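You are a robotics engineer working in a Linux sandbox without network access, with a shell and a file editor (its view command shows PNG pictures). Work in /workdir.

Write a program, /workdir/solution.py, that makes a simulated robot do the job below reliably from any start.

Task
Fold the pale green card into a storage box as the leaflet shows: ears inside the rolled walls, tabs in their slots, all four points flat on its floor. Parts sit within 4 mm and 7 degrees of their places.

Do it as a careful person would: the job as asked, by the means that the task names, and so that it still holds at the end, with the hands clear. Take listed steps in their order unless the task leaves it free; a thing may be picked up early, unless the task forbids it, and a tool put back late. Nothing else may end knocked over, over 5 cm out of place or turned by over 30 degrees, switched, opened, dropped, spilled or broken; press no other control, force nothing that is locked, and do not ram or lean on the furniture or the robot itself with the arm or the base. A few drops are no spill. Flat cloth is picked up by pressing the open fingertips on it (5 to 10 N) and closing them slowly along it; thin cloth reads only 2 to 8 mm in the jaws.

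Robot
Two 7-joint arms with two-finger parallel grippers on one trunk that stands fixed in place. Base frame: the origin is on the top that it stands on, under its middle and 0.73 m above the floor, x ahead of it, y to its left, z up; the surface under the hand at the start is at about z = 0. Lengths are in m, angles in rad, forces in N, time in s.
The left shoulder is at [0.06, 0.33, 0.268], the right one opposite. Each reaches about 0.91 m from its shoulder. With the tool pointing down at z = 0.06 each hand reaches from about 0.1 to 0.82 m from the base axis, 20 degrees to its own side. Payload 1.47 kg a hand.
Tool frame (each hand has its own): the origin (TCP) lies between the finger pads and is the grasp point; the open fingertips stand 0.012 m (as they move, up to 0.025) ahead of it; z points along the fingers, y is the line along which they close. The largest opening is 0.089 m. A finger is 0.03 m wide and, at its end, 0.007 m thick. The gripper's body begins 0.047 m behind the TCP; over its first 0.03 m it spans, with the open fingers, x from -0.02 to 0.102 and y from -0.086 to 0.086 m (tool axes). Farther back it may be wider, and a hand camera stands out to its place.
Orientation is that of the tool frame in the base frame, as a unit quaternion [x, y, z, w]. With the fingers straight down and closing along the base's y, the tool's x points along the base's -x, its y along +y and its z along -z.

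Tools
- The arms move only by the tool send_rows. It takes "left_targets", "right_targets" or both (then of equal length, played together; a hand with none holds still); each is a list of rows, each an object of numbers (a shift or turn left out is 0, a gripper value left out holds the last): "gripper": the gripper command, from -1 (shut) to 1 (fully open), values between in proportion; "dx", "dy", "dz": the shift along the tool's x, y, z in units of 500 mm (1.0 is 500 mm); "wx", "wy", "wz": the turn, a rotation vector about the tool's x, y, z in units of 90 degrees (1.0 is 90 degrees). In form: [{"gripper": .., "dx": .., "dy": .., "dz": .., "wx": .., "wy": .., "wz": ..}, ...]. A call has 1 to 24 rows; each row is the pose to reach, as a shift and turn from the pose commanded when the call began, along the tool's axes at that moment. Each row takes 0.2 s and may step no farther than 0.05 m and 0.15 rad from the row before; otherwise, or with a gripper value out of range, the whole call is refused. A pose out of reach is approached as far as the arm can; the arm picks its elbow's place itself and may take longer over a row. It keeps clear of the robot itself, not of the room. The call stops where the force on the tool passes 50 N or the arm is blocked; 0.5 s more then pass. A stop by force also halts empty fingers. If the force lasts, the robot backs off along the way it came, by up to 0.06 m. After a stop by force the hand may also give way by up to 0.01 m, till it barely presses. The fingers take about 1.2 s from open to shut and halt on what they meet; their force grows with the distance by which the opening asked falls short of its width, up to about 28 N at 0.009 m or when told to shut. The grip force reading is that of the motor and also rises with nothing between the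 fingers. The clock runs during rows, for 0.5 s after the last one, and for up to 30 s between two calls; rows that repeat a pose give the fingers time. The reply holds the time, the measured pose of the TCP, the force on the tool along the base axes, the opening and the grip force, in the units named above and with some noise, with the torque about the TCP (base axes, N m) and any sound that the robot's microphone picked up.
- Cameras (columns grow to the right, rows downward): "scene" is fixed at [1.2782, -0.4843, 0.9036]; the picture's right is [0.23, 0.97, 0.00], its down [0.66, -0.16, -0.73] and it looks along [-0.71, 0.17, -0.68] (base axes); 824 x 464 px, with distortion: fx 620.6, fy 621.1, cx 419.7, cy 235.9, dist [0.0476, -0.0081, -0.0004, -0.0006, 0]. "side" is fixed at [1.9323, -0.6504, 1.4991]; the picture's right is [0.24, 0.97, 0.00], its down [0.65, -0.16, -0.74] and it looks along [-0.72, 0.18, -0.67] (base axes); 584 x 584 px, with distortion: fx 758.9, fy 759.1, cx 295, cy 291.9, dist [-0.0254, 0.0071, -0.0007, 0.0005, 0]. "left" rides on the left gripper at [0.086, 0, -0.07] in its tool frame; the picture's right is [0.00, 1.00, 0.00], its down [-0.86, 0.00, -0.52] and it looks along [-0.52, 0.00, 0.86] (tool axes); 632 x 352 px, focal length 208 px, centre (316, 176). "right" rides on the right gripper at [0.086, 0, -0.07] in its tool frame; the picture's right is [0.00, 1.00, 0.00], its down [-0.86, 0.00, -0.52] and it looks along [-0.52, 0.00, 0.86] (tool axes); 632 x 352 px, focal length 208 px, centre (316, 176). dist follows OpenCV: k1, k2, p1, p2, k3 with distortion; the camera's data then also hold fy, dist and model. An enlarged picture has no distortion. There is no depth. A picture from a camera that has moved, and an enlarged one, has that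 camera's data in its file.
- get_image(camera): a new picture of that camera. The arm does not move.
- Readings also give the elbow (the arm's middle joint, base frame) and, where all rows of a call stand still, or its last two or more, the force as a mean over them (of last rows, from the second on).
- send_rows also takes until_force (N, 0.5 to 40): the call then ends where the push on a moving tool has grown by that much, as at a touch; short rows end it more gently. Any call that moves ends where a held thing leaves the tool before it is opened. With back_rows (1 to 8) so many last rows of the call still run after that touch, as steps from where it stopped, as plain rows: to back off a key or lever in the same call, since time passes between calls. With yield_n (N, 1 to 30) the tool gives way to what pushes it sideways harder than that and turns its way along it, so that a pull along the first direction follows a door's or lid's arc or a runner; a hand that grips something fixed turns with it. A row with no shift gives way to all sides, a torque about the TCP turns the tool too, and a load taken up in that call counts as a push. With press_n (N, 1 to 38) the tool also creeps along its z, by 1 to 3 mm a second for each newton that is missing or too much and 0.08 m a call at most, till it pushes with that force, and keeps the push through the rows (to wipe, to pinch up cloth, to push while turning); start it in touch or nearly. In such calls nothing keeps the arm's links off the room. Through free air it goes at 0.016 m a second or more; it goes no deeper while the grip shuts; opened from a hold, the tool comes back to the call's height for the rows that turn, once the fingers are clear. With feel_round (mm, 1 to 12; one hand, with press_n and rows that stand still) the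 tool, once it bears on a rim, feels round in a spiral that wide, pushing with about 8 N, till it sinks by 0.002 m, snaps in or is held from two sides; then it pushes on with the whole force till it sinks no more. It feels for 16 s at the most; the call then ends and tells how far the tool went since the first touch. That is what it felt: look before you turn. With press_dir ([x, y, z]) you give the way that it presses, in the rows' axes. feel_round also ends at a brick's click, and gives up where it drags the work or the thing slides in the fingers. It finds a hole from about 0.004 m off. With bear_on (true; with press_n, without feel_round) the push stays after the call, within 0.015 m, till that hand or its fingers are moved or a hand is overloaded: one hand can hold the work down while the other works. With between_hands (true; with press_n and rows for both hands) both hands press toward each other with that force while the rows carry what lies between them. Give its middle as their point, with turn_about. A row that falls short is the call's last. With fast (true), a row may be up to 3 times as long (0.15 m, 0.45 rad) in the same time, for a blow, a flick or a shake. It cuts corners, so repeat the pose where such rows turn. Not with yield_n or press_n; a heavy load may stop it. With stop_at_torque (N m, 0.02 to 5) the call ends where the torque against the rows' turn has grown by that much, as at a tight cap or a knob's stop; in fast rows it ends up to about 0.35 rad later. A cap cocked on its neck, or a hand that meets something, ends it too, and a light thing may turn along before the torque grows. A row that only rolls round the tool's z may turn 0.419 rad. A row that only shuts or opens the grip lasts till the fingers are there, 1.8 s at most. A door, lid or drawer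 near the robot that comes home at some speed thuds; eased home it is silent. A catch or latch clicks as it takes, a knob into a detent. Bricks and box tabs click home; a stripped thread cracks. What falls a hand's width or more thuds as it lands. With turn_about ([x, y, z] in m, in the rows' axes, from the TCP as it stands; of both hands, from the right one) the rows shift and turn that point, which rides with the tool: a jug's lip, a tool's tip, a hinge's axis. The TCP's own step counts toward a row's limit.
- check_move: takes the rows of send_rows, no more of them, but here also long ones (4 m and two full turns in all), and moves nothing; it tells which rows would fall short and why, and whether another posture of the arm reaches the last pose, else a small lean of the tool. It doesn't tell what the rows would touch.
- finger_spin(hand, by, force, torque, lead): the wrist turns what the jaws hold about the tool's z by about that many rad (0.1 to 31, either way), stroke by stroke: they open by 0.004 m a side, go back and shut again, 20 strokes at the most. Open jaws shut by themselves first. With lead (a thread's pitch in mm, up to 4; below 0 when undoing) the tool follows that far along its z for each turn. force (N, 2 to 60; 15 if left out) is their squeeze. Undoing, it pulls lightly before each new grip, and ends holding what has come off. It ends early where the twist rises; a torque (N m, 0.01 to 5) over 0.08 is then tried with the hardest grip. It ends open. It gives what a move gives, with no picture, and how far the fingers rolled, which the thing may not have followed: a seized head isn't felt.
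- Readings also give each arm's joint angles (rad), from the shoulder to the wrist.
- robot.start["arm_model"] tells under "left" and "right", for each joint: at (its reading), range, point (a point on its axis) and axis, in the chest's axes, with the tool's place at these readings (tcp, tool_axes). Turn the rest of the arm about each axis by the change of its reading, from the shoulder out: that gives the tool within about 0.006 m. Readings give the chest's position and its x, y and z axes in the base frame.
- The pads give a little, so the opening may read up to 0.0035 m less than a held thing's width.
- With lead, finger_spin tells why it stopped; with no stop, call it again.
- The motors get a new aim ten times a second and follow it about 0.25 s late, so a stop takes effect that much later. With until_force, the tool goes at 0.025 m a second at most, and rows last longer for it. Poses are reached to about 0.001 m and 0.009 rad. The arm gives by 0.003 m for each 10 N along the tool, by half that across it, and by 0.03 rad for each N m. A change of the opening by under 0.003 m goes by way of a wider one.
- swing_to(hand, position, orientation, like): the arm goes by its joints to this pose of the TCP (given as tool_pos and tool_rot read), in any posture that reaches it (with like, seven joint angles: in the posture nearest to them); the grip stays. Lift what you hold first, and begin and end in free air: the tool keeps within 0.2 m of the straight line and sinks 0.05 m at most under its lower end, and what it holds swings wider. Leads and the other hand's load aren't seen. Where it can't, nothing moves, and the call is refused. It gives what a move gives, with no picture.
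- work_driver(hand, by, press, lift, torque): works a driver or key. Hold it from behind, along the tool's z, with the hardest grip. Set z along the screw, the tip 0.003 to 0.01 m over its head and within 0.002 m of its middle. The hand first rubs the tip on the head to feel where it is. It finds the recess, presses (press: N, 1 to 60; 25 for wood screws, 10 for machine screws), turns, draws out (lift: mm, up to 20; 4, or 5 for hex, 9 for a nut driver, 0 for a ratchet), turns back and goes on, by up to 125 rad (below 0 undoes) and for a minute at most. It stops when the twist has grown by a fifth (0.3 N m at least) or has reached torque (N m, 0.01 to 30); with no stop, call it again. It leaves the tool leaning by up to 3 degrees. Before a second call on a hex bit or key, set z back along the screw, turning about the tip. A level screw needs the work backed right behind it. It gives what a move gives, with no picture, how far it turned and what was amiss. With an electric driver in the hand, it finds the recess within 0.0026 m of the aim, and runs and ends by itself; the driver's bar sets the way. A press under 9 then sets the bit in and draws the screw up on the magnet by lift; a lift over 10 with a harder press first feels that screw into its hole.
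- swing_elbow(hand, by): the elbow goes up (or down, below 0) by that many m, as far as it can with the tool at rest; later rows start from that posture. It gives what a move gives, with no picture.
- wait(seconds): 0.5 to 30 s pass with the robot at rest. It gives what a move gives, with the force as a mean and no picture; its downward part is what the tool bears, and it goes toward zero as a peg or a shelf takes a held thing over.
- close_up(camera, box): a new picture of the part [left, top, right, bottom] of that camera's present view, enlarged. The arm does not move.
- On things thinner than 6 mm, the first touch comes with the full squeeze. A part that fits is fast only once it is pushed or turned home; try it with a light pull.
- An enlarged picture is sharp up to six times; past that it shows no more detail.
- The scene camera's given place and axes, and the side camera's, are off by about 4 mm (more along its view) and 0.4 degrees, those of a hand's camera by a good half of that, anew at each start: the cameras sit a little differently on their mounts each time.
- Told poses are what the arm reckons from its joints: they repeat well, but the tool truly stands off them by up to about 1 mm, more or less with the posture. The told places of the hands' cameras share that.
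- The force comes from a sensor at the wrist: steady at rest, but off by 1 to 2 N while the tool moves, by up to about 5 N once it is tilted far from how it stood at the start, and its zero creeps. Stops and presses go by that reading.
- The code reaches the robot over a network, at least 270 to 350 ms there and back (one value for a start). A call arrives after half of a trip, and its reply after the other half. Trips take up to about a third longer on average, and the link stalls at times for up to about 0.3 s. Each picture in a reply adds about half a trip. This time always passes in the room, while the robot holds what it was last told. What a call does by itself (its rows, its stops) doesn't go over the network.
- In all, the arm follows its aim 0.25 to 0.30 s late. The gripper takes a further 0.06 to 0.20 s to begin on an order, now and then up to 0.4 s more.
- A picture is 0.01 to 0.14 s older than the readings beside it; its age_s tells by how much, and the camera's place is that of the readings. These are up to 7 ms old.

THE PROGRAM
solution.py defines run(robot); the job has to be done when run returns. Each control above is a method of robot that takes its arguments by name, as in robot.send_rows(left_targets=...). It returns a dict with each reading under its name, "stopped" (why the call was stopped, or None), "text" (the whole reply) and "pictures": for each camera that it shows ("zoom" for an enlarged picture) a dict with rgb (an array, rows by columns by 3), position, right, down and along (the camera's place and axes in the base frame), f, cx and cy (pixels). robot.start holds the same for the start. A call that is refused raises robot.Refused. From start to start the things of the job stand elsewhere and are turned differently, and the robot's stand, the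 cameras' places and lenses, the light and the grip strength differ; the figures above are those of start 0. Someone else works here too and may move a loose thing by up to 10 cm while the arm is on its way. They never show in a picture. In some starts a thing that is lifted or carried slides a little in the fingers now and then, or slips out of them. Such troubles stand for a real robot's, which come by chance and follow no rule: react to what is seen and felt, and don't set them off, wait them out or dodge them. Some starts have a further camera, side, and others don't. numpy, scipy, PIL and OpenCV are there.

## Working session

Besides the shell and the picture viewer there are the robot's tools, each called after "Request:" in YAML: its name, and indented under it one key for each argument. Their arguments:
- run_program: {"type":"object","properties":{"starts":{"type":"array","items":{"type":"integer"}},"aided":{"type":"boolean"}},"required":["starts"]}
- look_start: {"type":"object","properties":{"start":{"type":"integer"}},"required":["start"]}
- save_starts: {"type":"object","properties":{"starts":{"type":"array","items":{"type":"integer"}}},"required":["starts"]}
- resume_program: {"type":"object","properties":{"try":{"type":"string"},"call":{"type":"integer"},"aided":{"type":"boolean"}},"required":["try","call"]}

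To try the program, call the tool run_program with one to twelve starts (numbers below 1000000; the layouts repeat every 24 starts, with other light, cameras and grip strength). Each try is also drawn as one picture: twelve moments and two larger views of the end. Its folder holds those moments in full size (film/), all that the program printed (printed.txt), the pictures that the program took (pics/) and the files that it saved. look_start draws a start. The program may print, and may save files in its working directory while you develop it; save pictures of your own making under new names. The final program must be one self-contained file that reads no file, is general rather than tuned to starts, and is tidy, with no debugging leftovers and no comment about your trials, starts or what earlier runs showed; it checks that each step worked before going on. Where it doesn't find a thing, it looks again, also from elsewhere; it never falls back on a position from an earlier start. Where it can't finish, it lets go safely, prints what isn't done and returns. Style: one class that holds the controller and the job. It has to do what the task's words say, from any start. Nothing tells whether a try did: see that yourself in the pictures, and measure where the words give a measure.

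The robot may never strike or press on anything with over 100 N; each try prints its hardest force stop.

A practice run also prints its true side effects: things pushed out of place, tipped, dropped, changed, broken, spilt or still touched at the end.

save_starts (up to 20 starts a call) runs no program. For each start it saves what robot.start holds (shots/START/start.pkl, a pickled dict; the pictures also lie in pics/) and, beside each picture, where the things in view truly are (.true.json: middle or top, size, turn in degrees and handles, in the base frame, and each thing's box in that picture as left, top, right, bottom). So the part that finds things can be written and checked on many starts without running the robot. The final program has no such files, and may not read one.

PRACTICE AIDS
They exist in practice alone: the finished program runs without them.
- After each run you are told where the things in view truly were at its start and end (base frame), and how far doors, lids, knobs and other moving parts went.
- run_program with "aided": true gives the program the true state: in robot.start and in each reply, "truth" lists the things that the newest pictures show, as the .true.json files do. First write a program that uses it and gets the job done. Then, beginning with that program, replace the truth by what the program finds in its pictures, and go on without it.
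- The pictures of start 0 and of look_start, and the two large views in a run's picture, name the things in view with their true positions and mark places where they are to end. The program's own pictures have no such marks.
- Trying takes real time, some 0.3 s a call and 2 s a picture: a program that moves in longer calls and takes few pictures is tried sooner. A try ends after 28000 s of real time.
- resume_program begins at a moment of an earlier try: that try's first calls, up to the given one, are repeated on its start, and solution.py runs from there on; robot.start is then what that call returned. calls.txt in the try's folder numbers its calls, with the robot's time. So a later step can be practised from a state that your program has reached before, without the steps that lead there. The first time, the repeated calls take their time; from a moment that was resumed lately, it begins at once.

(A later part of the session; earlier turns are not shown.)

```bash
cd /workdir && cat src/c_robot.py && cat src/d_job.py
```

```text
class BoxFolder:
    """Controls the robot and does the job. A step that fails raises RuntimeError."""

    def __init__(self, robot):
        self.robot = robot
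        self.readings = dict(robot.start)
        self.aim = {hand: self.pose(hand) for hand in HANDS}
        self.grip = dict.fromkeys(HANDS)
        self.shoulder = {}
        for hand in HANDS:
            point = np.dot(robot.start['arm_model'][hand]['point'][0], robot.start['chest axes'])
            self.shoulder[hand] = 1000 * (point + robot.start['chest position'])
        self.worker = self.holder = None
        self.card = self.home = self.board = self.station = None
        self.mount = np.zeros(6)
        self.folds = np.zeros((4, 6))
        self.holding = self.clicked = False

    # Moving the arms

    def call(self, control, **arguments):
        reply = getattr(self.robot, control)(**arguments)
        self.readings.update(reply)
        self.clicked |= 'click' in reply['text']
        return reply

    def pose(self, hand):
        axes = Rotation.from_quat(self.readings[hand + '_tool_rot']).as_matrix()
        return 1000 * np.array(self.readings[hand + '_tool_pos']), axes

    def force(self, hand):
        return np.array(self.readings[hand + '_force'])

    def opening(self, hand):
        return 1000 * self.readings[hand + '_opening']

    def move(self, hand, poses, step=40.0, **options):
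        """Go through poses (TCP, axes, opening) in rows of at most step. True if a touch ended it."""
        path, (start, start_axes) = [], self.aim[hand]
        for goal, axes, opening in poses:
            turn = rotation_vector(start_axes.T @ axes)
            count = int(max(np.linalg.norm(goal - start) / step, np.linalg.norm(turn) / 7.5) * 0.999) + 1
            for part in np.arange(1, count + 1) / count:
                path.append((start + part * (goal - start), start_axes @ rotation(part * turn), opening))
            start, start_axes = goal, axes
        for first in range(0, len(path), 24):
            rows, (start, start_axes) = [], self.aim[hand]
            for goal, axes, opening in path[first:first + 24]:
                values = [*(goal - start) @ start_axes / 500, *rotation_vector(start_axes.T @ axes) / 90]
                rows.append(dict(zip(('dx', 'dy', 'dz', 'wx', 'wy', 'wz'), map(float, values))))
                if opening not in (None, self.grip[hand]):
                    self.grip[hand] = opening
                    rows[-1]['gripper'] = float(np.clip(2 * opening / FULL_OPENING - 1, -1, 1))
            reply = self.call('send_rows', **{hand + '_targets': rows}, **options)
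            self.aim[hand], stopped = (goal, axes), reply['stopped']
            astray = np.linalg.norm(self.pose(hand)[0] - goal) > (4 if 'out of reach' in reply['text'] else 30)
            if stopped or astray or 'press_n' in options:
                self.aim[hand], self.grip[hand] = self.pose(hand), None
            if stopped and 'until_force' in options:
                return True
            if stopped or astray:
                raise RuntimeError(f"the {hand} arm fell short of its aim ({stopped or 'out of reach'})")
        return False

    def shifted(self, hand, shift, opening=None):
        return self.aim[hand][0] + shift, self.aim[hand][1], opening

    def rise(self, hand, height):
        if self.aim[hand][0][2] < height - 1:
            self.move(hand, [self.shifted(hand, (height - self.aim[hand][0][2]) * UP)])

    def posture(self, hand, position, axes):
        """Bearing and distance from the shoulder, height, twist of the wrist and lean of a pose."""
        offset, side = position - self.shoulder[hand], np.cross(axes[:, 2], UP)
        lean = side / max(np.linalg.norm(side), 1e-9) * np.degrees(np.arcsin(min(np.linalg.norm(side), 1)))
        twist = wrap(bearing(rotation(-lean) @ axes[:, 0]) - bearing(offset))
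        return np.r_[bearing(offset), np.hypot(*offset[:2]), position[2], twist, lean]

    def travel(self, hand, pose, height=OVER_CARD):
        """Go to a pose by way of this height, turning the wrist the way round that it can."""
        self.rise(hand, height)
        start, goal = self.posture(hand, *self.aim[hand]), self.posture(hand, *pose[:2])
        wrist = np.degrees(self.readings[hand + '_joint angles'][6]) * (1 if hand == 'left' else -1)
        start[3], goal[2] = wrist + wrap(start[3] - wrist), max(goal[2], height)
        change = np.abs(goal - start)
        count = int(max(change[0] / 3, *change[1:3] / 35, (change[0] + change[3]) / 6.5, *change[4:] / 5)) + 1
        way = []
        for direction, distance, z, twist, *lean in np.linspace(start, goal, count + 1)[1:]:
            position = self.shoulder[hand] * [1, 1, 0] + distance * heading(direction) + z * UP
            way.append((position, tool_axes(direction + twist, lean), pose[2]))
        self.move(hand, way + [pose] * 3, 45)
        self.aim[hand] = self.pose(hand)
        self.move(hand, [pose])

    def touch(self, hand, depth, force=1.5):
        """Lower the hand till it touches, and tell how far it sank."""
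        start, axes = self.aim[hand]
        if not self.move(hand, [self.shifted(hand, -depth * UP)], 1.0, until_force=force):
            raise RuntimeError(f'the {hand} hand felt nothing under it')
        sunk = start[2] - self.pose(hand)[0][2]
        self.aim[hand] = start - sunk * UP, axes
        return sunk

    # Looking

    def picture(self, camera):
        return classify(self.call('get_image', camera=camera)['pictures'][camera])

    def view_from(self, spot, camera, height=285.0):
        """The worker's picture from above a spot, with its camera toward this bearing."""
        self.travel(self.worker, tool_pose((*spot[:2], 0), (0, 0, height - CAMERA_HEIGHT), camera))
        return self.picture(self.worker)

    def outward(self, hand, point):
        return bearing(np.subtract(point[:2], self.shoulder[hand][:2]))

    def find_things(self):
        """Find the card and the board, and share out the work between the arms."""
        for hand in HANDS:
            self.rise(hand, OVER_LEAFLET)
        views = [classify(view) for view in self.robot.start['pictures'].values()]
        for turn in (0, -40, 30, -70):
            card = search_card(views, self.folds, np.zeros(3), np.arange(0, 90, 3))
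            if max(fit([view], card, self.folds, self.mount)[2] for view in views) > 0.45:
                break
            views = [self.picture('scene')]
            for hand, side in zip(HANDS, (1, -1)):
                spot = self.shoulder[hand] + 420 * heading(side * (20 + turn / 2))
                self.travel(hand, tool_pose((*spot[:2], 0), (0, 0, OVER_LEAFLET + 40), side * turn), OVER_LEAFLET)
                views.append(self.picture(hand))
        else:
            raise RuntimeError('the card was not found')
        self.card, self.board = card, search_board(views, card)
        self.worker, self.holder = sorted(HANDS, key=lambda hand: np.hypot(*(self.shoulder[hand][:2] - card[:2])))
        self.choose_station()
        self.travel(self.holder, self.standby(), OVER_LEAFLET)
        self.travel(self.worker, tool_pose(card, (0, 0, OVER_CARD), self.outward(self.worker, card) - card[2]), OVER_LEAFLET)
        self.calibrate()
        self.home = self.card.copy()

    def choose_station(self):
        """The frame of the flap being folded: pointing from the leaflet and the arms, in reach of both."""
        near = to_frame(self.board, self.shoulder[self.worker])
        finger = np.array([0, -98, 0]) + 225 * heading(225)
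        along = near[0] - finger[0] - np.sqrt(max(660 ** 2 - (near[1] - finger[1]) ** 2, 0))
        self.station = np.r_[to_base(self.board, (np.clip(along, 35, 100), -98, 0))[:2], self.board[2] + 225]

    def calibrate(self):
        """Look at the flat card from three sides to learn how the worker's camera sits."""
        for _ in range(ATTEMPTS):
            outward = self.outward(self.worker, self.card)
            views = [self.view_from(to_base((*self.card[:2], self.board[2]), (*offset, 0)), outward + twist, height)
                     for offset, twist, height in (((-30, -60), 0, 320), ((70, -40), 90, 260), ((0, 20), -90, 260))]
            card = search_card(views, self.folds, self.card, self.station[2] + np.arange(-45, 45, 3))
            turns = (0, -90 if wrap(card[2] - self.station[2]) > -10 else 90)
            fits = [fit(views, card + [0, 0, turn], self.folds, np.zeros(6), True) for turn in turns]
            self.card, self.mount, _ = max(fits, key=lambda result: result[2])
            if min(fit([view], self.card, self.folds, self.mount)[2] for view in views) > 0.8:
                return
        raise RuntimeError('the card was not seen clearly')

    def look(self):
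        """Find the card anew, from other sides and higher up if need be."""
        for camera, height in ((135, 285), (225, 285), (180, 380)):
            view = self.view_from(self.card, self.board[2] + camera, height)
            card, _, quality = fit([view], self.card, self.folds, self.mount)
            if quality < 0.7:
                card = search_card([view], self.folds, self.card, self.card[2] + np.arange(-42, 43, 3))
                card, _, quality = fit([view], card, self.folds, self.mount)
            if quality > 0.55:
                moved, self.card = np.hypot(*(card - self.card)[:2]), card
                if moved < 40:
                    return view
        raise RuntimeError('the card was not found again')

    def likeliest(self, view, flap, columns, choices):
        """Of these angles for some of a flap's creases, those that agree best with the picture."""
        def score(angles):
            folds = self.folds.copy()
            folds[flap, columns] = angles
            return agreement(view, self.card, folds, self.mount)

        return max(choices, key=score)

    # Holding the card down

    def holder_pose(self, point, direction, lean=HOLDER_LEAN):
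        """The shut holder leaning toward its shoulder, its camera off the leaflet and a flap in this direction."""
        frame = (*point[:2], self.outward(self.holder, point) + 180)
        camera = -90 if abs(wrap(frame[2] - self.board[2])) < 90 else 90
        if abs(wrap(frame[2] + camera - direction)) < 52:
            camera = -camera
        return tool_pose(frame, (-5, 0, point[2] - BOARD_TOP + 3.5), camera, lean=lean)

    def standby(self):
        spot = self.shoulder[self.holder] + 400 * heading(self.outward(self.holder, self.station))
        return self.holder_pose(np.r_[spot[:2], OVER_CARD], self.station[2], 10)

    def hold(self, flap):
        """Press the card to the board behind the flap: on a rolled wall if there is one, else on the floor."""
        frame = flap_frame(self.card, flap)
        side = np.sign(to_frame(frame, self.shoulder[self.holder])[1])
        if self.is_rolled(flap + 2):
            spot = np.array([-WALL_MIDDLE, 15 * side, WALL_TOP])
        elif self.is_rolled(flap + 1):
            spot = np.array([-30, WALL_MIDDLE * side, WALL_TOP])
        else:
            spot = np.array([-35, 0, 2])
        self.holding = True
        self.travel(self.holder, self.holder_pose(to_base(frame, spot + 40 * UP), frame[2]), 120)
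        self.move(self.holder, [self.shifted(self.holder, -30 * UP)] * 2, 15)
        if abs(self.touch(self.holder, 18, 2) - 10) > 6:
            raise RuntimeError('the holder did not meet the card where it should')
        way = heading(self.outward(self.holder, self.card) + 180) * np.tan(np.radians(22)) - UP
        way = way / np.linalg.norm(way) @ self.aim[self.holder][1]
        self.move(self.holder, [self.shifted(self.holder, 0)] * 5,
                  press_n=HOLDING_FORCE, press_dir=way.tolist(), bear_on=True)
        before = self.card
        self.look()
        if np.hypot(*(self.card - before)[:2]) > 8:
            raise RuntimeError('the card moved before it was held')

    def let_go(self):
        if self.holding:
            self.holding = False
            self.move(self.holder, [self.shifted(self.holder, lift * UP) for lift in (5, 10, 20, 45)], 15)
            self.aim[self.holder] = self.pose(self.holder)
            self.travel(self.holder, self.standby(), 110)

    # Moving the card

    def is_rolled(self, flap):
        return tuple(self.folds[flap % 4, :4]) == ROLLED

    def away_from_holder(self, frame, camera):
        """This bearing in a frame or its opposite, whichever keeps the worker's camera off the holder."""
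        offset = wrap(frame[2] + camera - self.outward(self.holder, frame))
        return camera if abs(offset) < 90 else camera + 180

    def drag(self, goal):
        """Slide the flat card along one of its axes, by a corner of the fingers hooked into a slot."""
        frames = [flap_frame(self.card, flap) for flap in range(4)]
        useful = [frame for frame in frames if to_frame(frame, (*goal[:2], 0))[0] > 7]
        frame = min(useful, key=lambda frame: heading(frame[2] - self.board[2])[1])
        distance = to_frame(frame, (*goal[:2], 0))[0]
        camera = 0 if abs(wrap(frame[2] - self.outward(self.worker, frame))) < 90 else 180
        corner = FINGER_HALF_WIDTH * heading(155)[[0, 2, 1]]

        def hook(x, z):
            return tool_pose(frame, corner + (x, 0, z), camera, lean=25)

        self.travel(self.worker, hook(44, 30))
        self.move(self.worker, [hook(44, 9)] * 2)
        top = 9 - self.touch(self.worker, 14)
        self.move(self.worker, [hook(44, top - 1.2)] + [hook(56, top - 1.5)] * 2, 2)
        self.move(self.worker, [hook(WALL_MIDDLE + distance, top - 1.5)] * 2 + [hook(51 + distance, 15)], 5)
        self.card = self.card + distance * heading(frame[2])

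    def handles(self):
        """Where the card can be gripped: x, y, height and the bearing across it, in the card's frame."""
        walls = [(*WALL_MIDDLE * heading(90 * flap)[:2], 28, 90 * flap) for flap in range(4) if self.is_rolled(flap)]
        return walls or [(77, side * EAR_CREASE, 14, 90) for side in (1, -1)]

    def turning_spot(self):
        """Where the card can turn without a flat flap meeting the leaflet."""
        return to_base(self.board, to_frame(self.board, to_base(self.station, (0, 0, 0))) * [1, 0, 0] + [-15, -145, 0])[:2]

    def carry(self, goal):
        """Slide and turn the card toward a frame, as far as the wrist turns, by a wall or an ear."""
        turn = wrap(goal[2] - self.card[2])
        spot = self.turning_spot() if abs(turn) > 25 else goal[:2]
        plans = []
        for *point, across in self.handles():
            for camera in (across - 90, across + 90):
                first = wrap(self.card[2] + camera - self.outward(self.worker, to_base(self.card, point)))
                twist = first + wrap(self.outward(self.worker, to_base(self.card, point))
                                     - self.outward(self.worker, to_base((*spot, goal[2]), point)))
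                for whole in (turn, turn - np.copysign(360, turn)):
                    beyond = twist + whole - np.clip(twist + whole, -WRIST_RANGE, WRIST_RANGE)
                    cost = 2 * abs(beyond) + abs(whole) + 0.1 * abs(first) + 1000 * (abs(first) > WRIST_RANGE)
                    plans.append((cost, point, camera, whole - beyond, abs(beyond) < 8))
        _, point, camera, turn, arrives = min(plans)

        def grasp(frame, lift, opening):
            return tool_pose(frame, point + lift * UP, camera, 5)[:2] + (opening,)

        self.travel(self.worker, grasp(self.card, 50, 40))
        if self.move(self.worker, [grasp(self.card, 0, 40)], 5, until_force=5):
            raise RuntimeError('the fingers met the card on their way down')
        self.move(self.worker, [grasp(self.card, 0, 0)] * 3)
        if not 0.7 < self.opening(self.worker) < 10:
            raise RuntimeError('the card is not between the fingers')
        yaws = self.card[2] + np.linspace(0, turn, int(abs(turn) / 4) + 2)
        frames = [self.card] + [np.r_[spot, yaw] for yaw in yaws]
        frames += [np.r_[goal[:2], yaws[-1]]] if arrives else []
        self.card = frames[-1]
        self.move(self.worker, [grasp(frame, 2, 0) for frame in frames] + [grasp(self.card, 0, 0)], 10)
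        self.move(self.worker, [grasp(self.card, 0, 30)] * 3 + [grasp(self.card, 50, 30)], 15)

    def reach(self, hand, frame, x):
        return np.hypot(*(to_base(frame, (x, 0, 0)) - self.shoulder[hand])[:2])

    def ears_workable(self, flap):
        frame = flap_frame(self.card, flap)
        fingers = to_frame(self.board, to_base(frame, [(70, 115, 0), (70, -115, 0)]))
        return self.reach(self.holder, frame, -35) < 858 and -262 < fingers[:, 1].min() and fingers[:, 1].max() < 15

    def flap_workable(self, flap):
        frame = flap_frame(self.card, flap)
        finger = to_frame(self.board, to_base(frame, (TIP + 12, 0, 0)))
        return (self.ears_workable(flap) and self.reach(self.worker, frame, TIP + 23) < 700
                and abs(wrap(frame[2] - self.station[2])) < 12 and finger[1] > BOARD_FRONT + 2)

    def place(self, goal, good_enough):
        """Move the card toward a frame till its place is good enough."""
        for _ in range(ATTEMPTS + 2):
            if good_enough():
                return
            self.let_go()
            if self.folds.any():
                self.carry(goal)
            else:
                self.drag(goal)
            self.look()
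        raise RuntimeError('the card could not be moved to its place')

    # Folding

    def catch_edge(self, finger, edge):
        """Bring the fingers' narrow side along the board against an edge of the card.

        finger(distance, z) is their pose. Tells where the edge and the board were felt.
        """
        self.travel(self.worker, finger(edge + 8, 60))
        self.move(self.worker, [finger(edge + 8, 6)] * 2)
        board = 6 - self.touch(self.worker, 11)
        self.move(self.worker, [finger(edge + 4, board + 3)] + [finger(edge + 4, board - 0.2)] * 4)
        outward, unloaded = finger(1, 0)[0] - finger(0, 0)[0], self.force(self.worker)
        for distance in edge + np.arange(1.2, -5, -0.8):
            self.move(self.worker, [finger(distance, board - 0.2)] * 3, 2)
            push = (self.force(self.worker) - unloaded) @ outward
            if push > 2.3:
                return distance + 0.4 * push, board
        raise RuntimeError('the edge of the card was not felt')

    def fold_ear(self, flap, side, angle):
        """Stand an ear up by bending it over to this angle."""
        frame = flap_frame(self.card, flap)
        camera = self.away_from_holder(frame, 90)
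        board, now = 0.0, self.folds[flap, 4 + (side > 0)]

        def finger(y, z):
            return tool_pose(frame, (70, side * (y + FINGER_HALF_WIDTH), board + z), camera)

        def lifting(angle, lag):
            y, z = around(edge - EAR_LENGTH - 1.4 - angle / 40, angle - 1.4, EAR_LENGTH)
            return finger(y, max(z - lag, 0))

        def bending(angle):
            return finger(*around(EAR_CREASE, angle - 2, 28))

        if now < 30:
            edge, board = self.catch_edge(finger, EAR_CREASE + EAR_LENGTH)
            self.move(self.worker, [lifting(a, 0) for a in (0, 3, 6, 10, 14, 18, 22, 26, 26, 26)], 4)
            self.move(self.worker, [finger(edge + 3, 15), finger(edge + 3, 1)] + [finger(edge + 1, 0.5)] * 2, 6)
            self.move(self.worker, [lifting(a, 4) for a in (6, 6, 12, 18, 25, 32)], 4)
        else:
            self.travel(self.worker, finger(EAR_CREASE + EAR_LENGTH + 4, 60))
            self.move(self.worker, [finger(EAR_CREASE + EAR_LENGTH + 4, 16)])
        way = [finger(81, 20.5), finger(76, 23), finger(68, 24.5), finger(54, 25)]
        way += [bending(a) for a in (105, 120, angle - 15, angle - 8)]
        self.move(self.worker, way + [bending(angle)] * 15, 5)
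        self.move(self.worker, [bending(angle - 15), bending(90), finger(85, 30), finger(85, 60)], 8)

    def fold_ears(self, flap):
        """Both ears have to stand upright by themselves, for the wall beside them to close."""
        angles = {-1: 147, 1: 147}
        for _ in range(ATTEMPTS):
            for side, column in ((-1, 4), (1, 5)):
                if self.folds[flap, column] < 77:
                    self.fold_ear(flap, side, angles[side])
                    self.folds[flap, column] = 85
            frame = flap_frame(self.card, flap)
            view = self.view_from(to_base(frame, (20, 0, 0)), frame[2])
            self.card = fit([view], self.card, self.folds, self.mount)[0]
            for side, column in ((-1, 4), (1, 5)):
                self.folds[flap, column] = self.likeliest(view, flap, column, range(0, 102, 2))
                angles[side] = min(angles[side] + 6 * (self.folds[flap, column] > 60), 160)
            if self.folds[flap, 4:].min() >= 77:
                return
        raise RuntimeError('an ear does not stand upright')

    def pinch_point(self, flap):
        """Curl the flap's point up and grip it, upright, close to its crease."""
        frame = flap_frame(self.card, flap)
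        board = 0.0

        def finger(x, z):
            return tool_pose(frame, (x + FINGER_HALF_WIDTH, 3.5, board + z), self.away_from_holder(frame, 0))

        def pad(x, z, opening=60):
            return pad_pose(frame, 1, x, z, self.away_from_holder(frame, 90), opening)

        tip, board = self.catch_edge(finger, TIP)
        curl = ((1.7, 2), (2, 5), (2.7, 10), (4, 16), (6, 22), (8.5, 28), (11.5, 34), (13, 36), (13, 36))
        self.move(self.worker, [finger(tip - inward, z) for inward, z in curl], 8)
        self.move(self.worker, [finger(tip - 6, 30), finger(tip + 4, 25)], 10)
        self.travel(self.worker, pad(209, 50), 80)
        self.move(self.worker, [pad(207, 12), pad(206, 6), pad(206, 6)])
        scoop = ((199, 6), (196, 12), (191, 18), (184, 23), (174, 22), (166, 17), (160, 13), (158.5, 13))
        self.move(self.worker, [pad(x, z) for x, z in scoop], 4)
        shutting = [pad(158.5, 13, opening) for opening in (50, 40, 30, 20, 10) for _ in range(2)]
        self.move(self.worker, shutting + [pad(POINT_CREASE, 13, 0)] * 5)
        if self.opening(self.worker) < 0.8:
            raise RuntimeError('the point is not between the fingers')

    def crease_flap(self, flap):
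        """By the gripped point, break both creases of the rim and raise the wall."""
        frame = flap_frame(self.card, flap)
        camera = self.away_from_holder(frame, 90)
        depth = 12 - self.touch(self.worker, 12, 2)

        def lead(crease, angle, radius, lean=0):
            x, z = around(crease, angle, radius)
            tip = np.array([x, 0, z]) + depth * heading(90 - lean)[[0, 2, 1]]
            return tool_pose(frame, tip, camera, lean=lean)

        way = [lead(RIM_CREASE, angle, 52 + min(angle / 30, 1)) for angle in (*range(5, 66, 5), 65, 65, 65)]
        way += [lead(RIM_CREASE, *place) for place in ((68, 50), (71, 48), (74, 46), (77, 44)) for _ in range(3)]
        way += [lead(INNER_CREASE, angle, 46) for angle in (90, 95, 100, *[105] * 8)]
        self.move(self.worker, way)
        arc = [(52, 65), (60, 68), (70, 71), (80, 72), (90, 72, 3), (100, 72, 8), (110, 72, 14), (120, 72, 20),
               (130, 70, 25)] + [(136, 67, 25)] * 8 + [(125, 72, 20), (110, 76, 12), (95, 80, 4), (88, 81)]
        self.move(self.worker, [lead(WALL_CREASE, *place) for place in arc], 8)
        self.move(self.worker, [self.shifted(self.worker, 0, 50)] * 4 + [self.shifted(self.worker, 70 * UP)])
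        self.folds[flap, :4] = CREASED

    def roll_flap(self, flap):
        """Draw the inner wall in and down, pinch it to the wall and press its tab home."""
        frame = flap_frame(self.card, flap)
        camera = self.away_from_holder(frame, 90)

        def pad(x, z, opening=88):
            return pad_pose(frame, -1, x, z, camera, opening)

        self.travel(self.worker, pad(110, 150))
        self.move(self.worker, [pad(105, 100), pad(90, 90), pad(71, 80)], 20)
        self.move(self.worker, [pad(43, 74), pad(20, 56), pad(14.5, 37)], 6)
        self.clicked = False
        way = [(14.5, 37, opening) for opening in (80, 72, 64, 56, 50, 46)]
        way += [(17, 27, 41), (21, 22, 37), (25, 18, 33), (30, 15, 28), (35, 12, 22), (40, 11, 17), (44, 10, 13)]
        self.move(self.worker, [pad(*place) for place in way for _ in range(2)])
        way = [(45, 8, 13), (45.5, 5, 13), (46, 3, 13), (49, 3, 7), (49, 1, 7), (49, 0, 7), (49, -1, 7), (49, -2, 7)]
        for place in way:
            self.move(self.worker, [pad(*place)] * 3)
            if self.clicked:
                break
        self.move(self.worker, [pad(42, 8, 25)] * 4 + [pad(35, 10, 45)] * 2 + [pad(35, 100, 45)])
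        if not self.clicked:
            raise RuntimeError('the tab did not click')
        self.folds[flap, :4] = ROLLED

    # The job

    def fold_flap(self, flap):
        goal = self.station - [0, 0, 90 * flap]
        if flap == 0:
            self.place(goal - 20 * heading(self.board[2] + 90), lambda: self.ears_workable(flap))
            self.hold(flap)
            self.fold_ears(flap)
        self.place(goal, lambda: self.flap_workable(flap))
        if not self.holding:
            self.hold(flap)
        if flap == 2:
            self.fold_ears(flap)
        self.pinch_point(flap)
        self.crease_flap(flap)
        self.let_go()
        self.look()
        self.roll_flap(flap)
        self.look()

    def run(self):
        self.find_things()
        for flap in (0, 2, 1, 3):
            self.fold_flap(flap)
        self.place(np.r_[self.home[:2], self.card[2]], lambda: np.hypot(*(self.card - self.home)[:2]) < 20)


def run(robot):
    BoxFolder(robot).run()
```

```bash
cd /workdir && cat dev/hook.py dev/mk.py dev/l.sh; ls runs | tail -20
```

```text
# ---------------- dev hook ----------------
import pickle, traceback
np.set_printoptions(precision=1, suppress=True, linewidth=170)
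LOC={'floor':(0,0),'left wall':(80,0),'right wall':(-80,0),'left rim':(107.5,0),'right rim':(-107.5,0),'back wall':(0,-80),'front wall':(0,80),'back rim':(0,-107.5),'front rim':(0,107.5),'left inner wall':(133.5,0),'right inner wall':(-133.5,0),'back inner wall':(0,-133.5),'front inner wall':(0,133.5)}
PIV={'left wall':(55,0),'right wall':(-55,0),'back wall':(0,-55),'front wall':(0,55)}
KEEP=('aim','grip','shoulder','worker','holder','card','home','board','station','mount','folds','holding','clicked')
class Dev(BoxFolder):
    def __init__(s,robot,state=None):
        s.n=0; s.seen={}; s.states={}; s.verbose=False; s.snapping=False; s.depth=0
        if state:
            s.robot=robot; s.readings=dict(state['readings']); s.readings.update(robot.start); s.n=state['n']
            for k,v in state.items():
                if k not in('readings','n'): setattr(s,k,v)
        else: super().__init__(robot)
    def call(s,control,**kw):
        s.n+=1
        rep=super().call(control,**kw)
        tr=rep.get('truth')
        if tr:
            if isinstance(tr,dict): tr=tr.get('things',tr)
            s.seen={t['name'].replace('pale green storage box','').strip() or 'floor':t for t in tr}
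        ex=[l for l in rep['text'].split('\n') if l and not l.startswith(('time_s','left_','right_','chest','left joints allow','right joints allow')) and 'cx and cy' not in l]
        ex=[l for l in ex if l!='taken' and 'by as much as was asked' not in l and not('until_force' in kw and 'stopped' in l.lower())]
        if ex and control=='send_rows': s.log(f'  <{s.n}>',' | '.join(ex)[:260])
        return rep
    def move(s,hand,poses,step=40.0,**o):
        r=super().move(hand,poses,step,**o)
        if s.holder and s.station is not None:
            K=s.frame_now(); p,R=s.pose(hand); A=np.array([heading(K[2]),heading(K[2]+90),UP])
            s.log(f'    [{s.n}] {hand[0]} tip',to_frame(K,p+R[:,2]*finger_reach(s.opening(hand))),'err',A@(p-s.aim[hand][0]),'F',A@s.force(hand),'o',round(s.opening(hand),1),'FH',A@s.force(s.holder),'q',np.array(s.readings[hand+'_joint angles'])[[2,4,5,6]])
        if s.snapping and hand==s.worker and len(poses)>3: s.snap()
        s.save(); return r
    def log(s,*a):
        if s.verbose: builtins.print(*a)
        print(*a,file=LOG)
    def frame_now(s):
        return flap_frame(s.card,min(range(4),key=lambda f:abs(wrap(s.card[2]+90*f-s.station[2]))))
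    def save(s):
        st={k:getattr(s,k) for k in KEEP+EXTRA if hasattr(s,k)}; st['n']=s.n
        st['readings']={k:v for k,v in s.readings.items() if k not in('pictures','truth','text')}
        s.states[s.n]=pickle.dumps(st)
    def true_card(s):
        T=s.seen; A=[];B=[]
        for k,t in T.items():
            side=k.split()[0]
            if k in PIV and 'pivot' in t: A.append(PIV[k]); B.append(t['pivot'])
            flat=abs(T.get(side+' wall',{'now':9}).get('now',9))<1.5 and abs(t.get('now',0))<1.5
            if k in LOC and (k=='floor' or flat): A.append(LOC[k]); B.append(t['centre'])
        if len(A)<2: return None
        A=np.array([complex(*a) for a in A]); B=np.array([complex(*a[:2]) for a in B])*1e3
        r=np.sum((B-B.mean())*np.conj(A-A.mean())); r/=abs(r); c=B.mean()-r*A.mean()
        return np.array([c.real,c.imag,np.degrees(np.angle(r))])
    def angles(s):
        out=[]
        for side in ('left','right','back','front'):
            a=[s.seen.get(f'{side} {p}',{}).get('now') for p in ('wall','rim','inner wall','point')+(('near ear','far ear') if side in('left','right') else ())]
            if any(v and abs(v)>1 for v in a): out.append(side[0]+':'+','.join('?' if v is None else str(round(v)) for v in a))
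        return ' '.join(out)+(f" tilt {s.seen['floor'].get('tilt')}" if s.seen.get('floor',{}).get('tilt') else '')
    def report(s,tag):
        T=s.true_card(); e=''
        if T is not None and s.card is not None:
            e=s.card-T; e[2]=wrap(2*e[2])/2
        b=np.r_[to_frame(s.board,to_base(s.card,(0,0,0)))[:2],wrap(s.card[2]-s.board[2])] if s.board is not None else ''
        s.log(f"[{s.n} t{s.readings['time_s']:.0f}] {tag} card {b} err {e} {s.angles()}"); s.save()
    def snap(s,tag='',x=40,z=25,half=90):
        c=s.__dict__.setdefault('_scene',None) or s.call('get_image',camera='scene')['pictures']['scene']; s._scene=c
        P=to_base(s.frame_now(),(x,0,z)); u,w=project(c,P); a=c['f']*half/np.linalg.norm(P-1000*np.array(c['position'])); H,W=c['rgb'].shape[:2]; b=a*W/H
        s.call('close_up',camera='scene',box=[int(max(0,u-b)),int(max(0,w-a)),int(min(W,u+b)),int(min(H,w+a))]); s.log(f'    [{s.n}] snap {tag}',s.angles()); s.save()
EXTRA=()
import io,builtins
LOG=io.StringIO()
def print(*a,**k):
    builtins.print(*a,**k)
    if 'file' not in k: builtins.print(*a,file=LOG)
_fit=fit
def fit(views,card,folds,mount,calibrate=False):
    r=_fit(views,card,folds,mount,calibrate); Q.append(round(float(r[2]),2)); return r
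Q=[]
SNAP=('crease_flap','roll_flap','carry')
def traced(name):
    f=getattr(BoxFolder,name)
    def g(s,*a,**k):
        if name not in('look','catch_edge'): s.log(f"[{s.n}] > {name}",[x for x in a if not callable(x)])
        s.save(); Q.clear()
        if name in SNAP: s.snapping=True
        try: r=f(s,*a,**k)
        except RuntimeError as e: print(f'[{s.n}] !! {name}: {e}'); raise
        finally:
            if name in SNAP: s.snapping=False
        if name in('look','calibrate','fold_ears'): s.report(f'{name} q{Q}'+(f' mount {s.mount}' if name=='calibrate' else '')+(f' ears {s.folds[a[0],4:]}' if name=='fold_ears' else ''))
        if name=='catch_edge': s.log(f'[{s.n}]   edge',np.array(r))
        if name=='hold': s.log('    FH',s.force(s.holder),'q',np.array(s.readings[s.holder+'_joint angles']))
        return r
    setattr(Dev,name,g)
for _n in ('look','calibrate','hold','drag','carry','catch_edge','fold_ear','fold_ears','pinch_point','crease_flap','roll_flap','fold_flap'):
    if hasattr(BoxFolder,_n): traced(_n)
def run(robot):
    s=Dev(robot,STATE and pickle.loads(STATE))
    try: main(s)
    except Exception as e:
        print(traceback.format_exc()[-500:] if not isinstance(e,RuntimeError) else 'GAVE UP')
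        try: s.snap('fail')
        except Exception: pass
    finally: print('END',s.n,s.angles(),s.folds[:,0]); pickle.dump(s.states,open('states.pkl','wb')); open('log.txt','w').write(LOG.getvalue())
"""mk.py final | mk.py dev [main.py [run call]]"""
import sys,glob,pickle
src=''.join(open(f).read() for f in sorted(glob.glob('/workdir/src/[a-z]_*.py')))
if sys.argv[1]=='dev':
    main=open(sys.argv[2]).read() if len(sys.argv)>2 else 'def main(s):\n    s.run()\n'
    state=None
    if len(sys.argv)>3:
        f=glob.glob(f'/workdir/runs/{int(sys.argv[3]):03d}_*/**/states.pkl',recursive=True)[0]; print(f)
        state=pickle.load(open(f,'rb'))[int(sys.argv[4])]
    src+=open('/workdir/dev/hook.py').read()+f'STATE={state!r}\n'+main
open('/workdir/solution.py','w').write(src); compile(src,'solution.py','exec'); print(len(src.splitlines()),'lines')
#!/bin/bash
# l.sh run start [from to]
f=/workdir/runs/$(printf %03d $1)_start$2/log.txt; [ -f $f ] || f=$(ls -d /workdir/runs/$(printf %03d $1)_*/log.txt | head -1)
if [ -n "$3" ]; then awk -v a=$3 -v b=${4:-9999} '{match($0,/[0-9]+/); n=substr($0,RSTART,RLENGTH)+0; if(n>=a&&n<=b)print}' $f | sed 's/ FH.*//; s/  */ /g' | cut -c1-150; else grep -v '^    ' $f | grep -v '> fold_\|> hold\|edge \[' | cut -c1-200; fi
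038_start1
039_start1
040_start1
041_start1
042_start1
043_start1
044_start1
045_start1
046_start1
047_start1
048_start1
049_start1
050_start0
050_start16
050_start17
050_start9
051_start0
051_start1
051_start16
051_start17
```

```bash
cd /workdir && ls start0/pics runs/051_start16 runs/051_start16/pics | head -80; cat src/b_sight.py
```

```text
runs/051_start16:
calls.txt
film
film.png
log.txt
pics
printed.txt
solution.py
states.pkl

runs/051_start16/pics:
000_left.json
000_left.png
000_right.json
000_right.png
000_scene.json
000_scene.png
000_side.json
000_side.png
013_left.json
013_left.png
017_left.json
017_left.png
022_left.json
022_left.png
033_left.json
033_left.png
081_left.json
081_left.png
088_scene.json
088_scene.png
089_zoom.json
089_zoom.png
096_zoom.json
096_zoom.png
098_zoom.json
098_zoom.png
103_left.json
103_left.png
112_left.json
112_left.png
135_zoom.json
135_zoom.png
138_zoom.json
138_zoom.png
140_zoom.json
140_zoom.png
148_left.json
148_left.png
150_zoom.json
150_zoom.png
157_zoom.json
157_zoom.png
165_zoom.json
165_zoom.png
169_left.json
169_left.png
172_zoom.json
172_zoom.png
179_zoom.json
179_zoom.png
181_zoom.json
181_zoom.png
186_left.json
186_left.png
188_zoom.json
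188_zoom.png
194_zoom.json
194_zoom.png
196_zoom.json
196_zoom.png
201_left.json
201_left.png
206_zoom.json
206_zoom.png

start0/pics:
000_left.json
000_left.png
000_right.json
def plan(view, layer):
    """A map of the view as it lies on the board's plane, all over the robot's reach."""
    x, y = np.meshgrid(*(np.arange(low, high, CELL) for low, high in PLAN))
    return sample(layer.astype(np.float32), project(view, np.dstack([x, y, np.full_like(x, BOARD_TOP)])))


def search(views, layers, shape, place, yaws):
    """The frame in which a shape best fits these maps. Its parallax is taken as at place."""
    plans = [plan(view, layer) for view, layer in zip(views, layers)]
    half, best = int(330 / CELL), (-np.inf, None)
    for yaw in yaws:
        parts, score = shape((*place[:2], yaw)), 0
        for view, evidence in zip(views, plans):
            eye = 1000 * np.asarray(view['position'])
            shadows = [eye + (part - eye) * (eye[2] - BOARD_TOP) / (eye[2] - part[:, 2:]) for part in parts]
            mask = fill((2 * half + 1,) * 2, [(shadow[:, :2] - place[:2]) / CELL + half for shadow in shadows])
            template = 2.0 * mask - cv2.dilate(mask, np.ones((13, 13)))
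            score = score + cv2.filter2D(evidence, -1, template.astype(np.float32), borderType=cv2.BORDER_CONSTANT)
        _, peak, _, (column, row) = cv2.minMaxLoc(score)
        if peak > best[0]:
            best = peak, np.array([PLAN[0][0] + column * CELL, PLAN[1][0] + row * CELL, yaw])
    return best[1]


def search_card(views, folds, place, yaws):
    layers = [1.0 * view['card'] - view['board'] for view in views]
    return search(views, layers, lambda card: card_panels(card, folds), place, yaws)


def search_board(views, card):
    """The board's frame, from its part in front of the leaflet."""
    depth, middle = (LEAFLET_FOOT - BOARD_FRONT) / 2, (LEAFLET_FOOT + BOARD_FRONT) / 2
    corners = np.array([(-1, -1, 0), (1, -1, 0), (1, 1, 0), (-1, 1, 0)]) * [BOARD_HALF_WIDTH, depth, 0]
    layers = [1.5 * (view['card'] | view['board']) - 0.5 for view in views]
    frame = search(views, layers, lambda frame: [to_base(frame, corners)], card, np.arange(0, 180, 2))
    strip = np.mgrid[-180:181:10, depth + 10:depth + 50:10, 0:1].T.reshape(1, -1, 3)

    def yellowness(yaw):
        points = to_base((*frame[:2], yaw), strip)
        return sum(sample(view['yellow'] - np.median(view['yellow']), project(view, points)).sum() for view in views)

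    frame[2] = min(frame[2], frame[2] + 180, key=yellowness)
    return np.array([*to_base(frame, (0, -middle, 0))[:2], frame[2]])


def outline(view, panels, mount):
    """Points on the card's outline in this view, with their outward normals in the picture."""
    corners = [project(view, panel, mount) for panel in panels]
    points, normals = [], []
    for panel, pixels in zip(panels, corners):
        hull = cv2.convexHull(pixels.astype(np.float32), returnPoints=False).ravel()
        for a, b in zip(hull, np.roll(hull, -1)):
            (du, dv), length = pixels[b] - pixels[a], np.linalg.norm(pixels[b] - pixels[a])
            for fraction in np.arange(2, min(length, 300) - 2, 2.5) / length:
                points.append(panel[a] + fraction * (panel[b] - panel[a]))
                normals.append((dv / length, -du / length))
    points, normals = np.reshape(points, (-1, 3)), np.reshape(normals, (-1, 2))
    outside = project(view, points, mount)[:, None] + normals[:, None] * np.array([[2.0], [4.0]])
    free = sample(1 - fill(view['card'].shape, corners), outside).all(1) if len(points) else []
    return points[free], normals[free]


def edges(view, panels, mount, span):
    """Outline points, normals and the pixels within span of them where the green ends."""
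    points, normals = outline(view, panels, mount)
    if not len(points):
        return points, normals, normals
    pixels, offsets = project(view, points, mount), np.arange(-span - 3, span + 3.1, 0.5)
    lines = pixels[:, None] + normals[:, None] * offsets[:, None]
    green, card = sample(view['green'], lines), sample(view['card'].astype(np.float32), lines)
    within = sample(np.ones_like(view['green']), lines)
    drop = (green[:, 4:-8] + green[:, 2:-10] - green[:, 8:-4] - green[:, 10:-2]) / 2
    drop *= (card[:, 1:-11] > 0.5) & (card[:, 12:] < 0.5) & (within[:, 12:] > 0.99)
    at = drop.argmax(1)[:, None] + 6
    profile = np.take_along_axis(green, at + np.arange(-5, 6), 1)
    inner, outer = profile[:, :2].mean(1), profile[:, -2:].mean(1)
    share = (profile[:, 2:-2].mean(1) - outer) / np.maximum(inner - outer, 1e-6)
    found = (drop.max(1) > 6) & (inner - outer > 6) & (share > 0) & (share < 1)
    ends = pixels + normals * (offsets[at[:, 0]] + 3.5 * (share - 0.5))[:, None]
    return points[found], normals[found], ends[found]


def fit(views, card, folds, mount, calibrate=False):
    """The card's frame from its outline, the camera's mount, and the share of the outline that fits."""
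    def misses(trial):
        frame, trial_mount = trial[:3], trial[3:] if calibrate else mount
        return np.concatenate([np.sum((project(view, to_base(frame, points), trial_mount) - ends) * normals, 1)
                               for view, points, normals, ends in matches])

    def errors(trial):
        return np.r_[weights * misses(trial), 1.5 * trial[3:] / MOUNT_ERROR if calibrate else 0]

    values = np.r_[card, mount] if calibrate else card
    for span in (9, 6, 4, 3, 2, 2):
        panels, matches = card_panels(card, folds), []
        for view in views:
            points, normals, ends = edges(view, panels, mount, span)
            matches.append((view, to_frame(card, points), normals, ends))
        for _ in range(2):
            weights = 1 / np.hypot(1, 4 * misses(values) / span)
            values = least_squares(errors, values).x
        card, mount = values[:3], values[3:] if calibrate else mount
    expected = 0
    for view in views:
        points, normals = outline(view, panels, mount)
        if len(points):
            unhidden = (view['card'] | view['board']).astype(np.uint8)
            expected += int(sample(unhidden, (project(view, points, mount) - 3 * normals)[None]).sum())
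    return card, mount, np.sum(np.abs(misses(values)) < 1.2) / max(expected, 80)


def agreement(view, card, folds, mount):
    """How well the picture agrees with the card folded like this."""
    mask = fill(view['card'].shape, [project(view, panel, mount) for panel in card_panels(card, folds)])
    return int(np.sum(view['card'][mask > 0])) - int(np.sum(view['board'][mask > 0]))
```

View /workdir/start0/pics/000_scene.png

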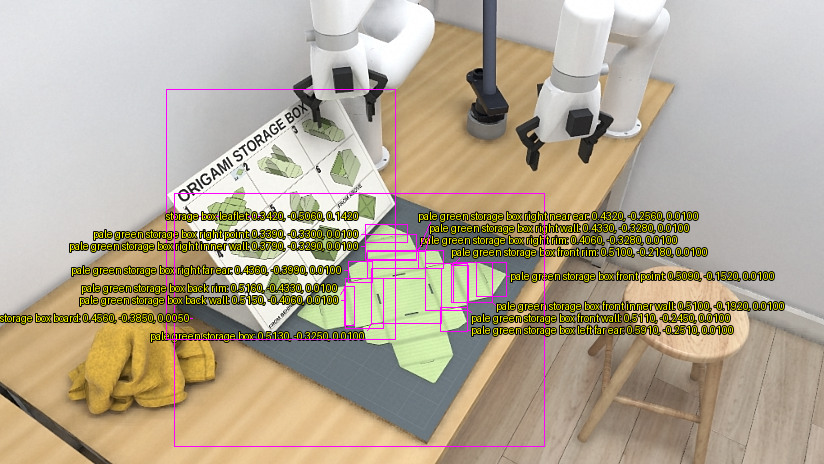

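```bash
cd /workdir && dev/l.sh 51 16; dev/l.sh 51 16 95 150
```

```text
[7] > calibrate []
[17 t42] calibrate q[0.52, 0.99, 0.98, 0.99, 0.98] mount [-1.9  1.9 -3.3  0.  -0.1  0. ] card [  58.  -130.7  136.4] err [-0.5 -0.7  0.1] 
[25 t61] look q[0.97] card [  58.6 -130.6  136.4] err [-0.8 -1.2  0.1] 
[61 t146] fold_ears q[0.96] ears [82. 84.] card [  58.9 -130.1  136.4] err [-0.5 -1.5  0.2] r:0,0,?,?,83,84
[65] > carry [array([365.1, 421.5, 453. ])]
[80 t184] look q[0.94] card [  36.5  -98.9 -134.6] err [-0.6 -1.1  0.2] r:0,0,?,?,84,84
[88 t199] look q[0.92] card [  36.3  -98.9 -134.6] err [-0.5 -0.9  0.3] r:0,?,?,?,83,84
[88] > pinch_point [0]
[103] > crease_flap [0]
[119 t270] look q[0.77] card [  36.4  -98.3 -134.7] err [-0.2 -1.2  0.1] r:45,25,42,-52,83,84
[119] > roll_flap [0]
  <132> heard: click
[138 t304] look q[0.8] card [  36.9  -97.3 -134.9] err [-0.6 -0.7  0.2] r:88,80,99,-85,83,84
[138] > carry [array([365.1, 421.5, 273. ])]
[153 t339] look q[0.91] card [  19.7 -144.9   17.9] err [-0.5 -0.8  0.2] r:88,76,102,-85,83,84
[153] > carry [array([365.1, 421.5, 273. ])]
[166 t362] look q[0.64, 0.64] card [  28.4 -102.2   45.4] err [-0.6 -0.7  0.2] r:50,45,73,-66,83,84
[170] !! hold: the right hand felt nothing under it
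[170] !! fold_flap: the right hand felt nothing under it
GAVE UP
END 171 r:48,49,81,-66,83,84 [90.  0.  0.  0.]
 [95] l tip [218.4 3. 0. ] err [ 0.9 -0.5 0.1] F [2.9 0. 1.1] o 0.0
[95] edge [203.7 0.1]
 [96] l tip [205.7 3.3 36.5] err [-0.1 -0.2 0.4] F [ 1.9 -0.2 0.5] o 0.0
 [97] l tip [222.9 3.3 24.5] err [ 0.2 -0.3 -0.6] F [0. 0.2 0.1] o 0.0
 [98] l tip [222.4 3.3 46.4] err [-0.4 -0.2 -0.2] F [ 0.1 -0.1 0.1] o 0.0
 [99] l tip [178.8 -0.6 50. ] err [-0.3 -0.5 -0.1] F [0. 0.2 0. ] o 60.5
 [100] l tip [179.3 0. 49.9] err [ 0.4 -0.1 -0.2] F [0. 0. 0.2] o 60.5
 [101] l tip [175.3 0.5 5.8] err [-0.6 0.4 -0.3] F [0.2 0.3 0.1] o 60.5
 [102] l tip [128.9 -0. 13.4] err [ 0.5 -0.2 0.3] F [ 0.9 -0.5 0.4] o 60.5
 [103] l tip [158. -0. 13.6] err [0.9 0. 0.7] F [2.8 0.8 0.4] o 1.9
[103] > crease_flap [0]
 [104] l tip [157.9 -0.4 10.8] err [0. 0. 0.] F [0.5 0.8 0.3] o 1.9
 [106] l tip [98.2 -1.2 58.6] err [ 0.2 -1.1 3.4] F [-1. 2.1 7.9] o 1.9
 [107] snap r:0,25,79,-14,83,84
 [109] l tip [57.6 0. 91.9] err [-0.2 0.1 0.1] F [-0.1 0.7 0.4] o 1.9
 [110] snap r:52,29,48,-39,83,84
 [111] l tip [ 57.7 0.3 163.8] err [-0.1 0.4 0.3] F [ 0.1 -0. -0.2] o 49.7
 [112] snap r:45,?,42,-52,83,84
 [113] r tip [-35. -0.1 35.1] err [ -3.7 1.9 -14.8] F [ 0. 0.6 -0.1] o 0.0
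 [114] r tip [-35.2 -0.5 84.8] err [-0.2 -0.4 1.1] F [-0.1 0.7 0.1] o 0.0
 [115] r tip [-366.1 174.1 164.1] err [ 0.1 0.5 -0.4] F [0.1 0.7 0.1] o 0.0
 [116] r tip [-366.9 173.5 164.1] err [-0.8 -0.1 -0.4] F [0.3 0.6 0.2] o 0.0
 [117] l tip [ 0.6 -0.4 190.9] err [ 0.6 -0.4 -0.1] F [-0.1 0.1 0.1] o 0.0
 [118] l tip [ -0.2 0.7 190.7] err [-0.1 0.8 -0.3] F [-0.1 -0.1 0.3] o 0.0
[119 t270] look q[0.77] card [ 36.4 -98.3 -134.7] err [-0.2 -1.2 0.1] r:45,25,42,-52,83,84
[119] > roll_flap [0]
 [120] l tip [153.8 0.4 149.8] err [-0.2 0.4 -0.2] F [ 0.1 -0. 0. ] o 88.1
 [121] snap r:45,25,42,-52,83,84
 [122] l tip [153.8 0.4 149.8] err [-0.2 0.4 -0.2] F [-0.1 0. -0.1] o 88.1
 [123] l tip [114.6 0.7 80.7] err [-0.4 0.7 0.7] F [ 0.3 -0.7 1.1] o 88.1
 [124] l tip [57.9 0.8 37.4] err [-0.6 0.7 0.4] F [ 0.2 -0.2 0.6] o 88.1
 [126] l tip [50.1 0.7 10.4] err [-0.3 0.7 0.4] F [-0.2 0.2 1.4] o 12.7
 [127] snap r:87,46,126,-73,83,84
 [128] l tip [51.6 0.8 8.6] err [0.2 0.7 0.6] F [-0.1 0.6 1.2] o 12.7
 [129] l tip [51.7 0.6 7.8] err [-0.2 0.5 2.8] F [-0.2 2.2 5.7] o 12.5
 [130] l tip [52.6 0.5 6.4] err [0.2 0.5 3.4] F [-0.4 2. 7.1] o 12.5
 [131] l tip [52.5 0.3 5.9] err [0.1 0.2 2.9] F [-0.3 2.7 6.6] o 6.7
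 <132> heard: click
 [132] l tip [52.8 0.1 5.1] err [0.4 0. 4.1] F [0.2 2.7 8.1] o 6.7
 [133] l tip [ 58. 0.5 100.9] err [0.5 0.5 0.9] F [-0. -0.1 0.6] o 44.9
 [134] snap r:88,80,99,-85,83,84
 [135] l tip [ 57.9 1. 137.5] err [0.4 1. 0. ] F [-0.2 0.1 0.1] o 44.4
 [136] l tip [ 0.2 1. 191.1] err [0.3 1. 0.1] F [-0.2 0.1 0. ] o 0.0
 [137] l tip [ 0.2 -0.6 191.2] err [ 0.3 -0.6 0.2] F [0. 0. 0.1] o 0.0
[138 t304] look q[0.8] card [ 36.9 -97.3 -134.9] err [-0.6 -0.7 0.2] r:88,80,99,-85,83,84
[138] > fold_flap [2]
[138] > carry [array([365.1, 421.5, 273. ])]
 [139] l tip [52.5 0.2 79.1] err [0. 0.1 0.4] F [-0.2 -0.1 0.3] o 40.1
 [140] snap r:88,80,99,-85,83,84
 [141] l tip [53. -0.7 79.3] err [ 0.4 -0.6 0.6] F [-0.1 0.2 0.3] o 40.1
 [142] l tip [52.6 -0.5 28.6] err [ 0. -0.4 -0.1] F [0. 0. 0.4] o 40.1
 [143] l tip [52.6 -0.7 28.1] err [ 0.1 -0.6 0.2] F [ 0.1 -0. 0.3] o 6.0
 [145] l tip [-51.2 -1.1 28.3] err [ 1.1 -1.1 0.4] F [-0.2 -0.6 0.9] o 6.0
 [146] snap r:89,79,102,-89,83,84
 [147] l tip [-52.4 -0.4 77.8] err [-0. -0.4 -0.2] F [-0.4 0.1 -0.2] o 30.5
 [148] snap r:88,76,102,-85,83,84
 [149] l tip [-52.8 -0.5 135.6] err [-0.5 -0.4 -0.6] F [ 0.1 -0.1 -0.2] o 30.0
```

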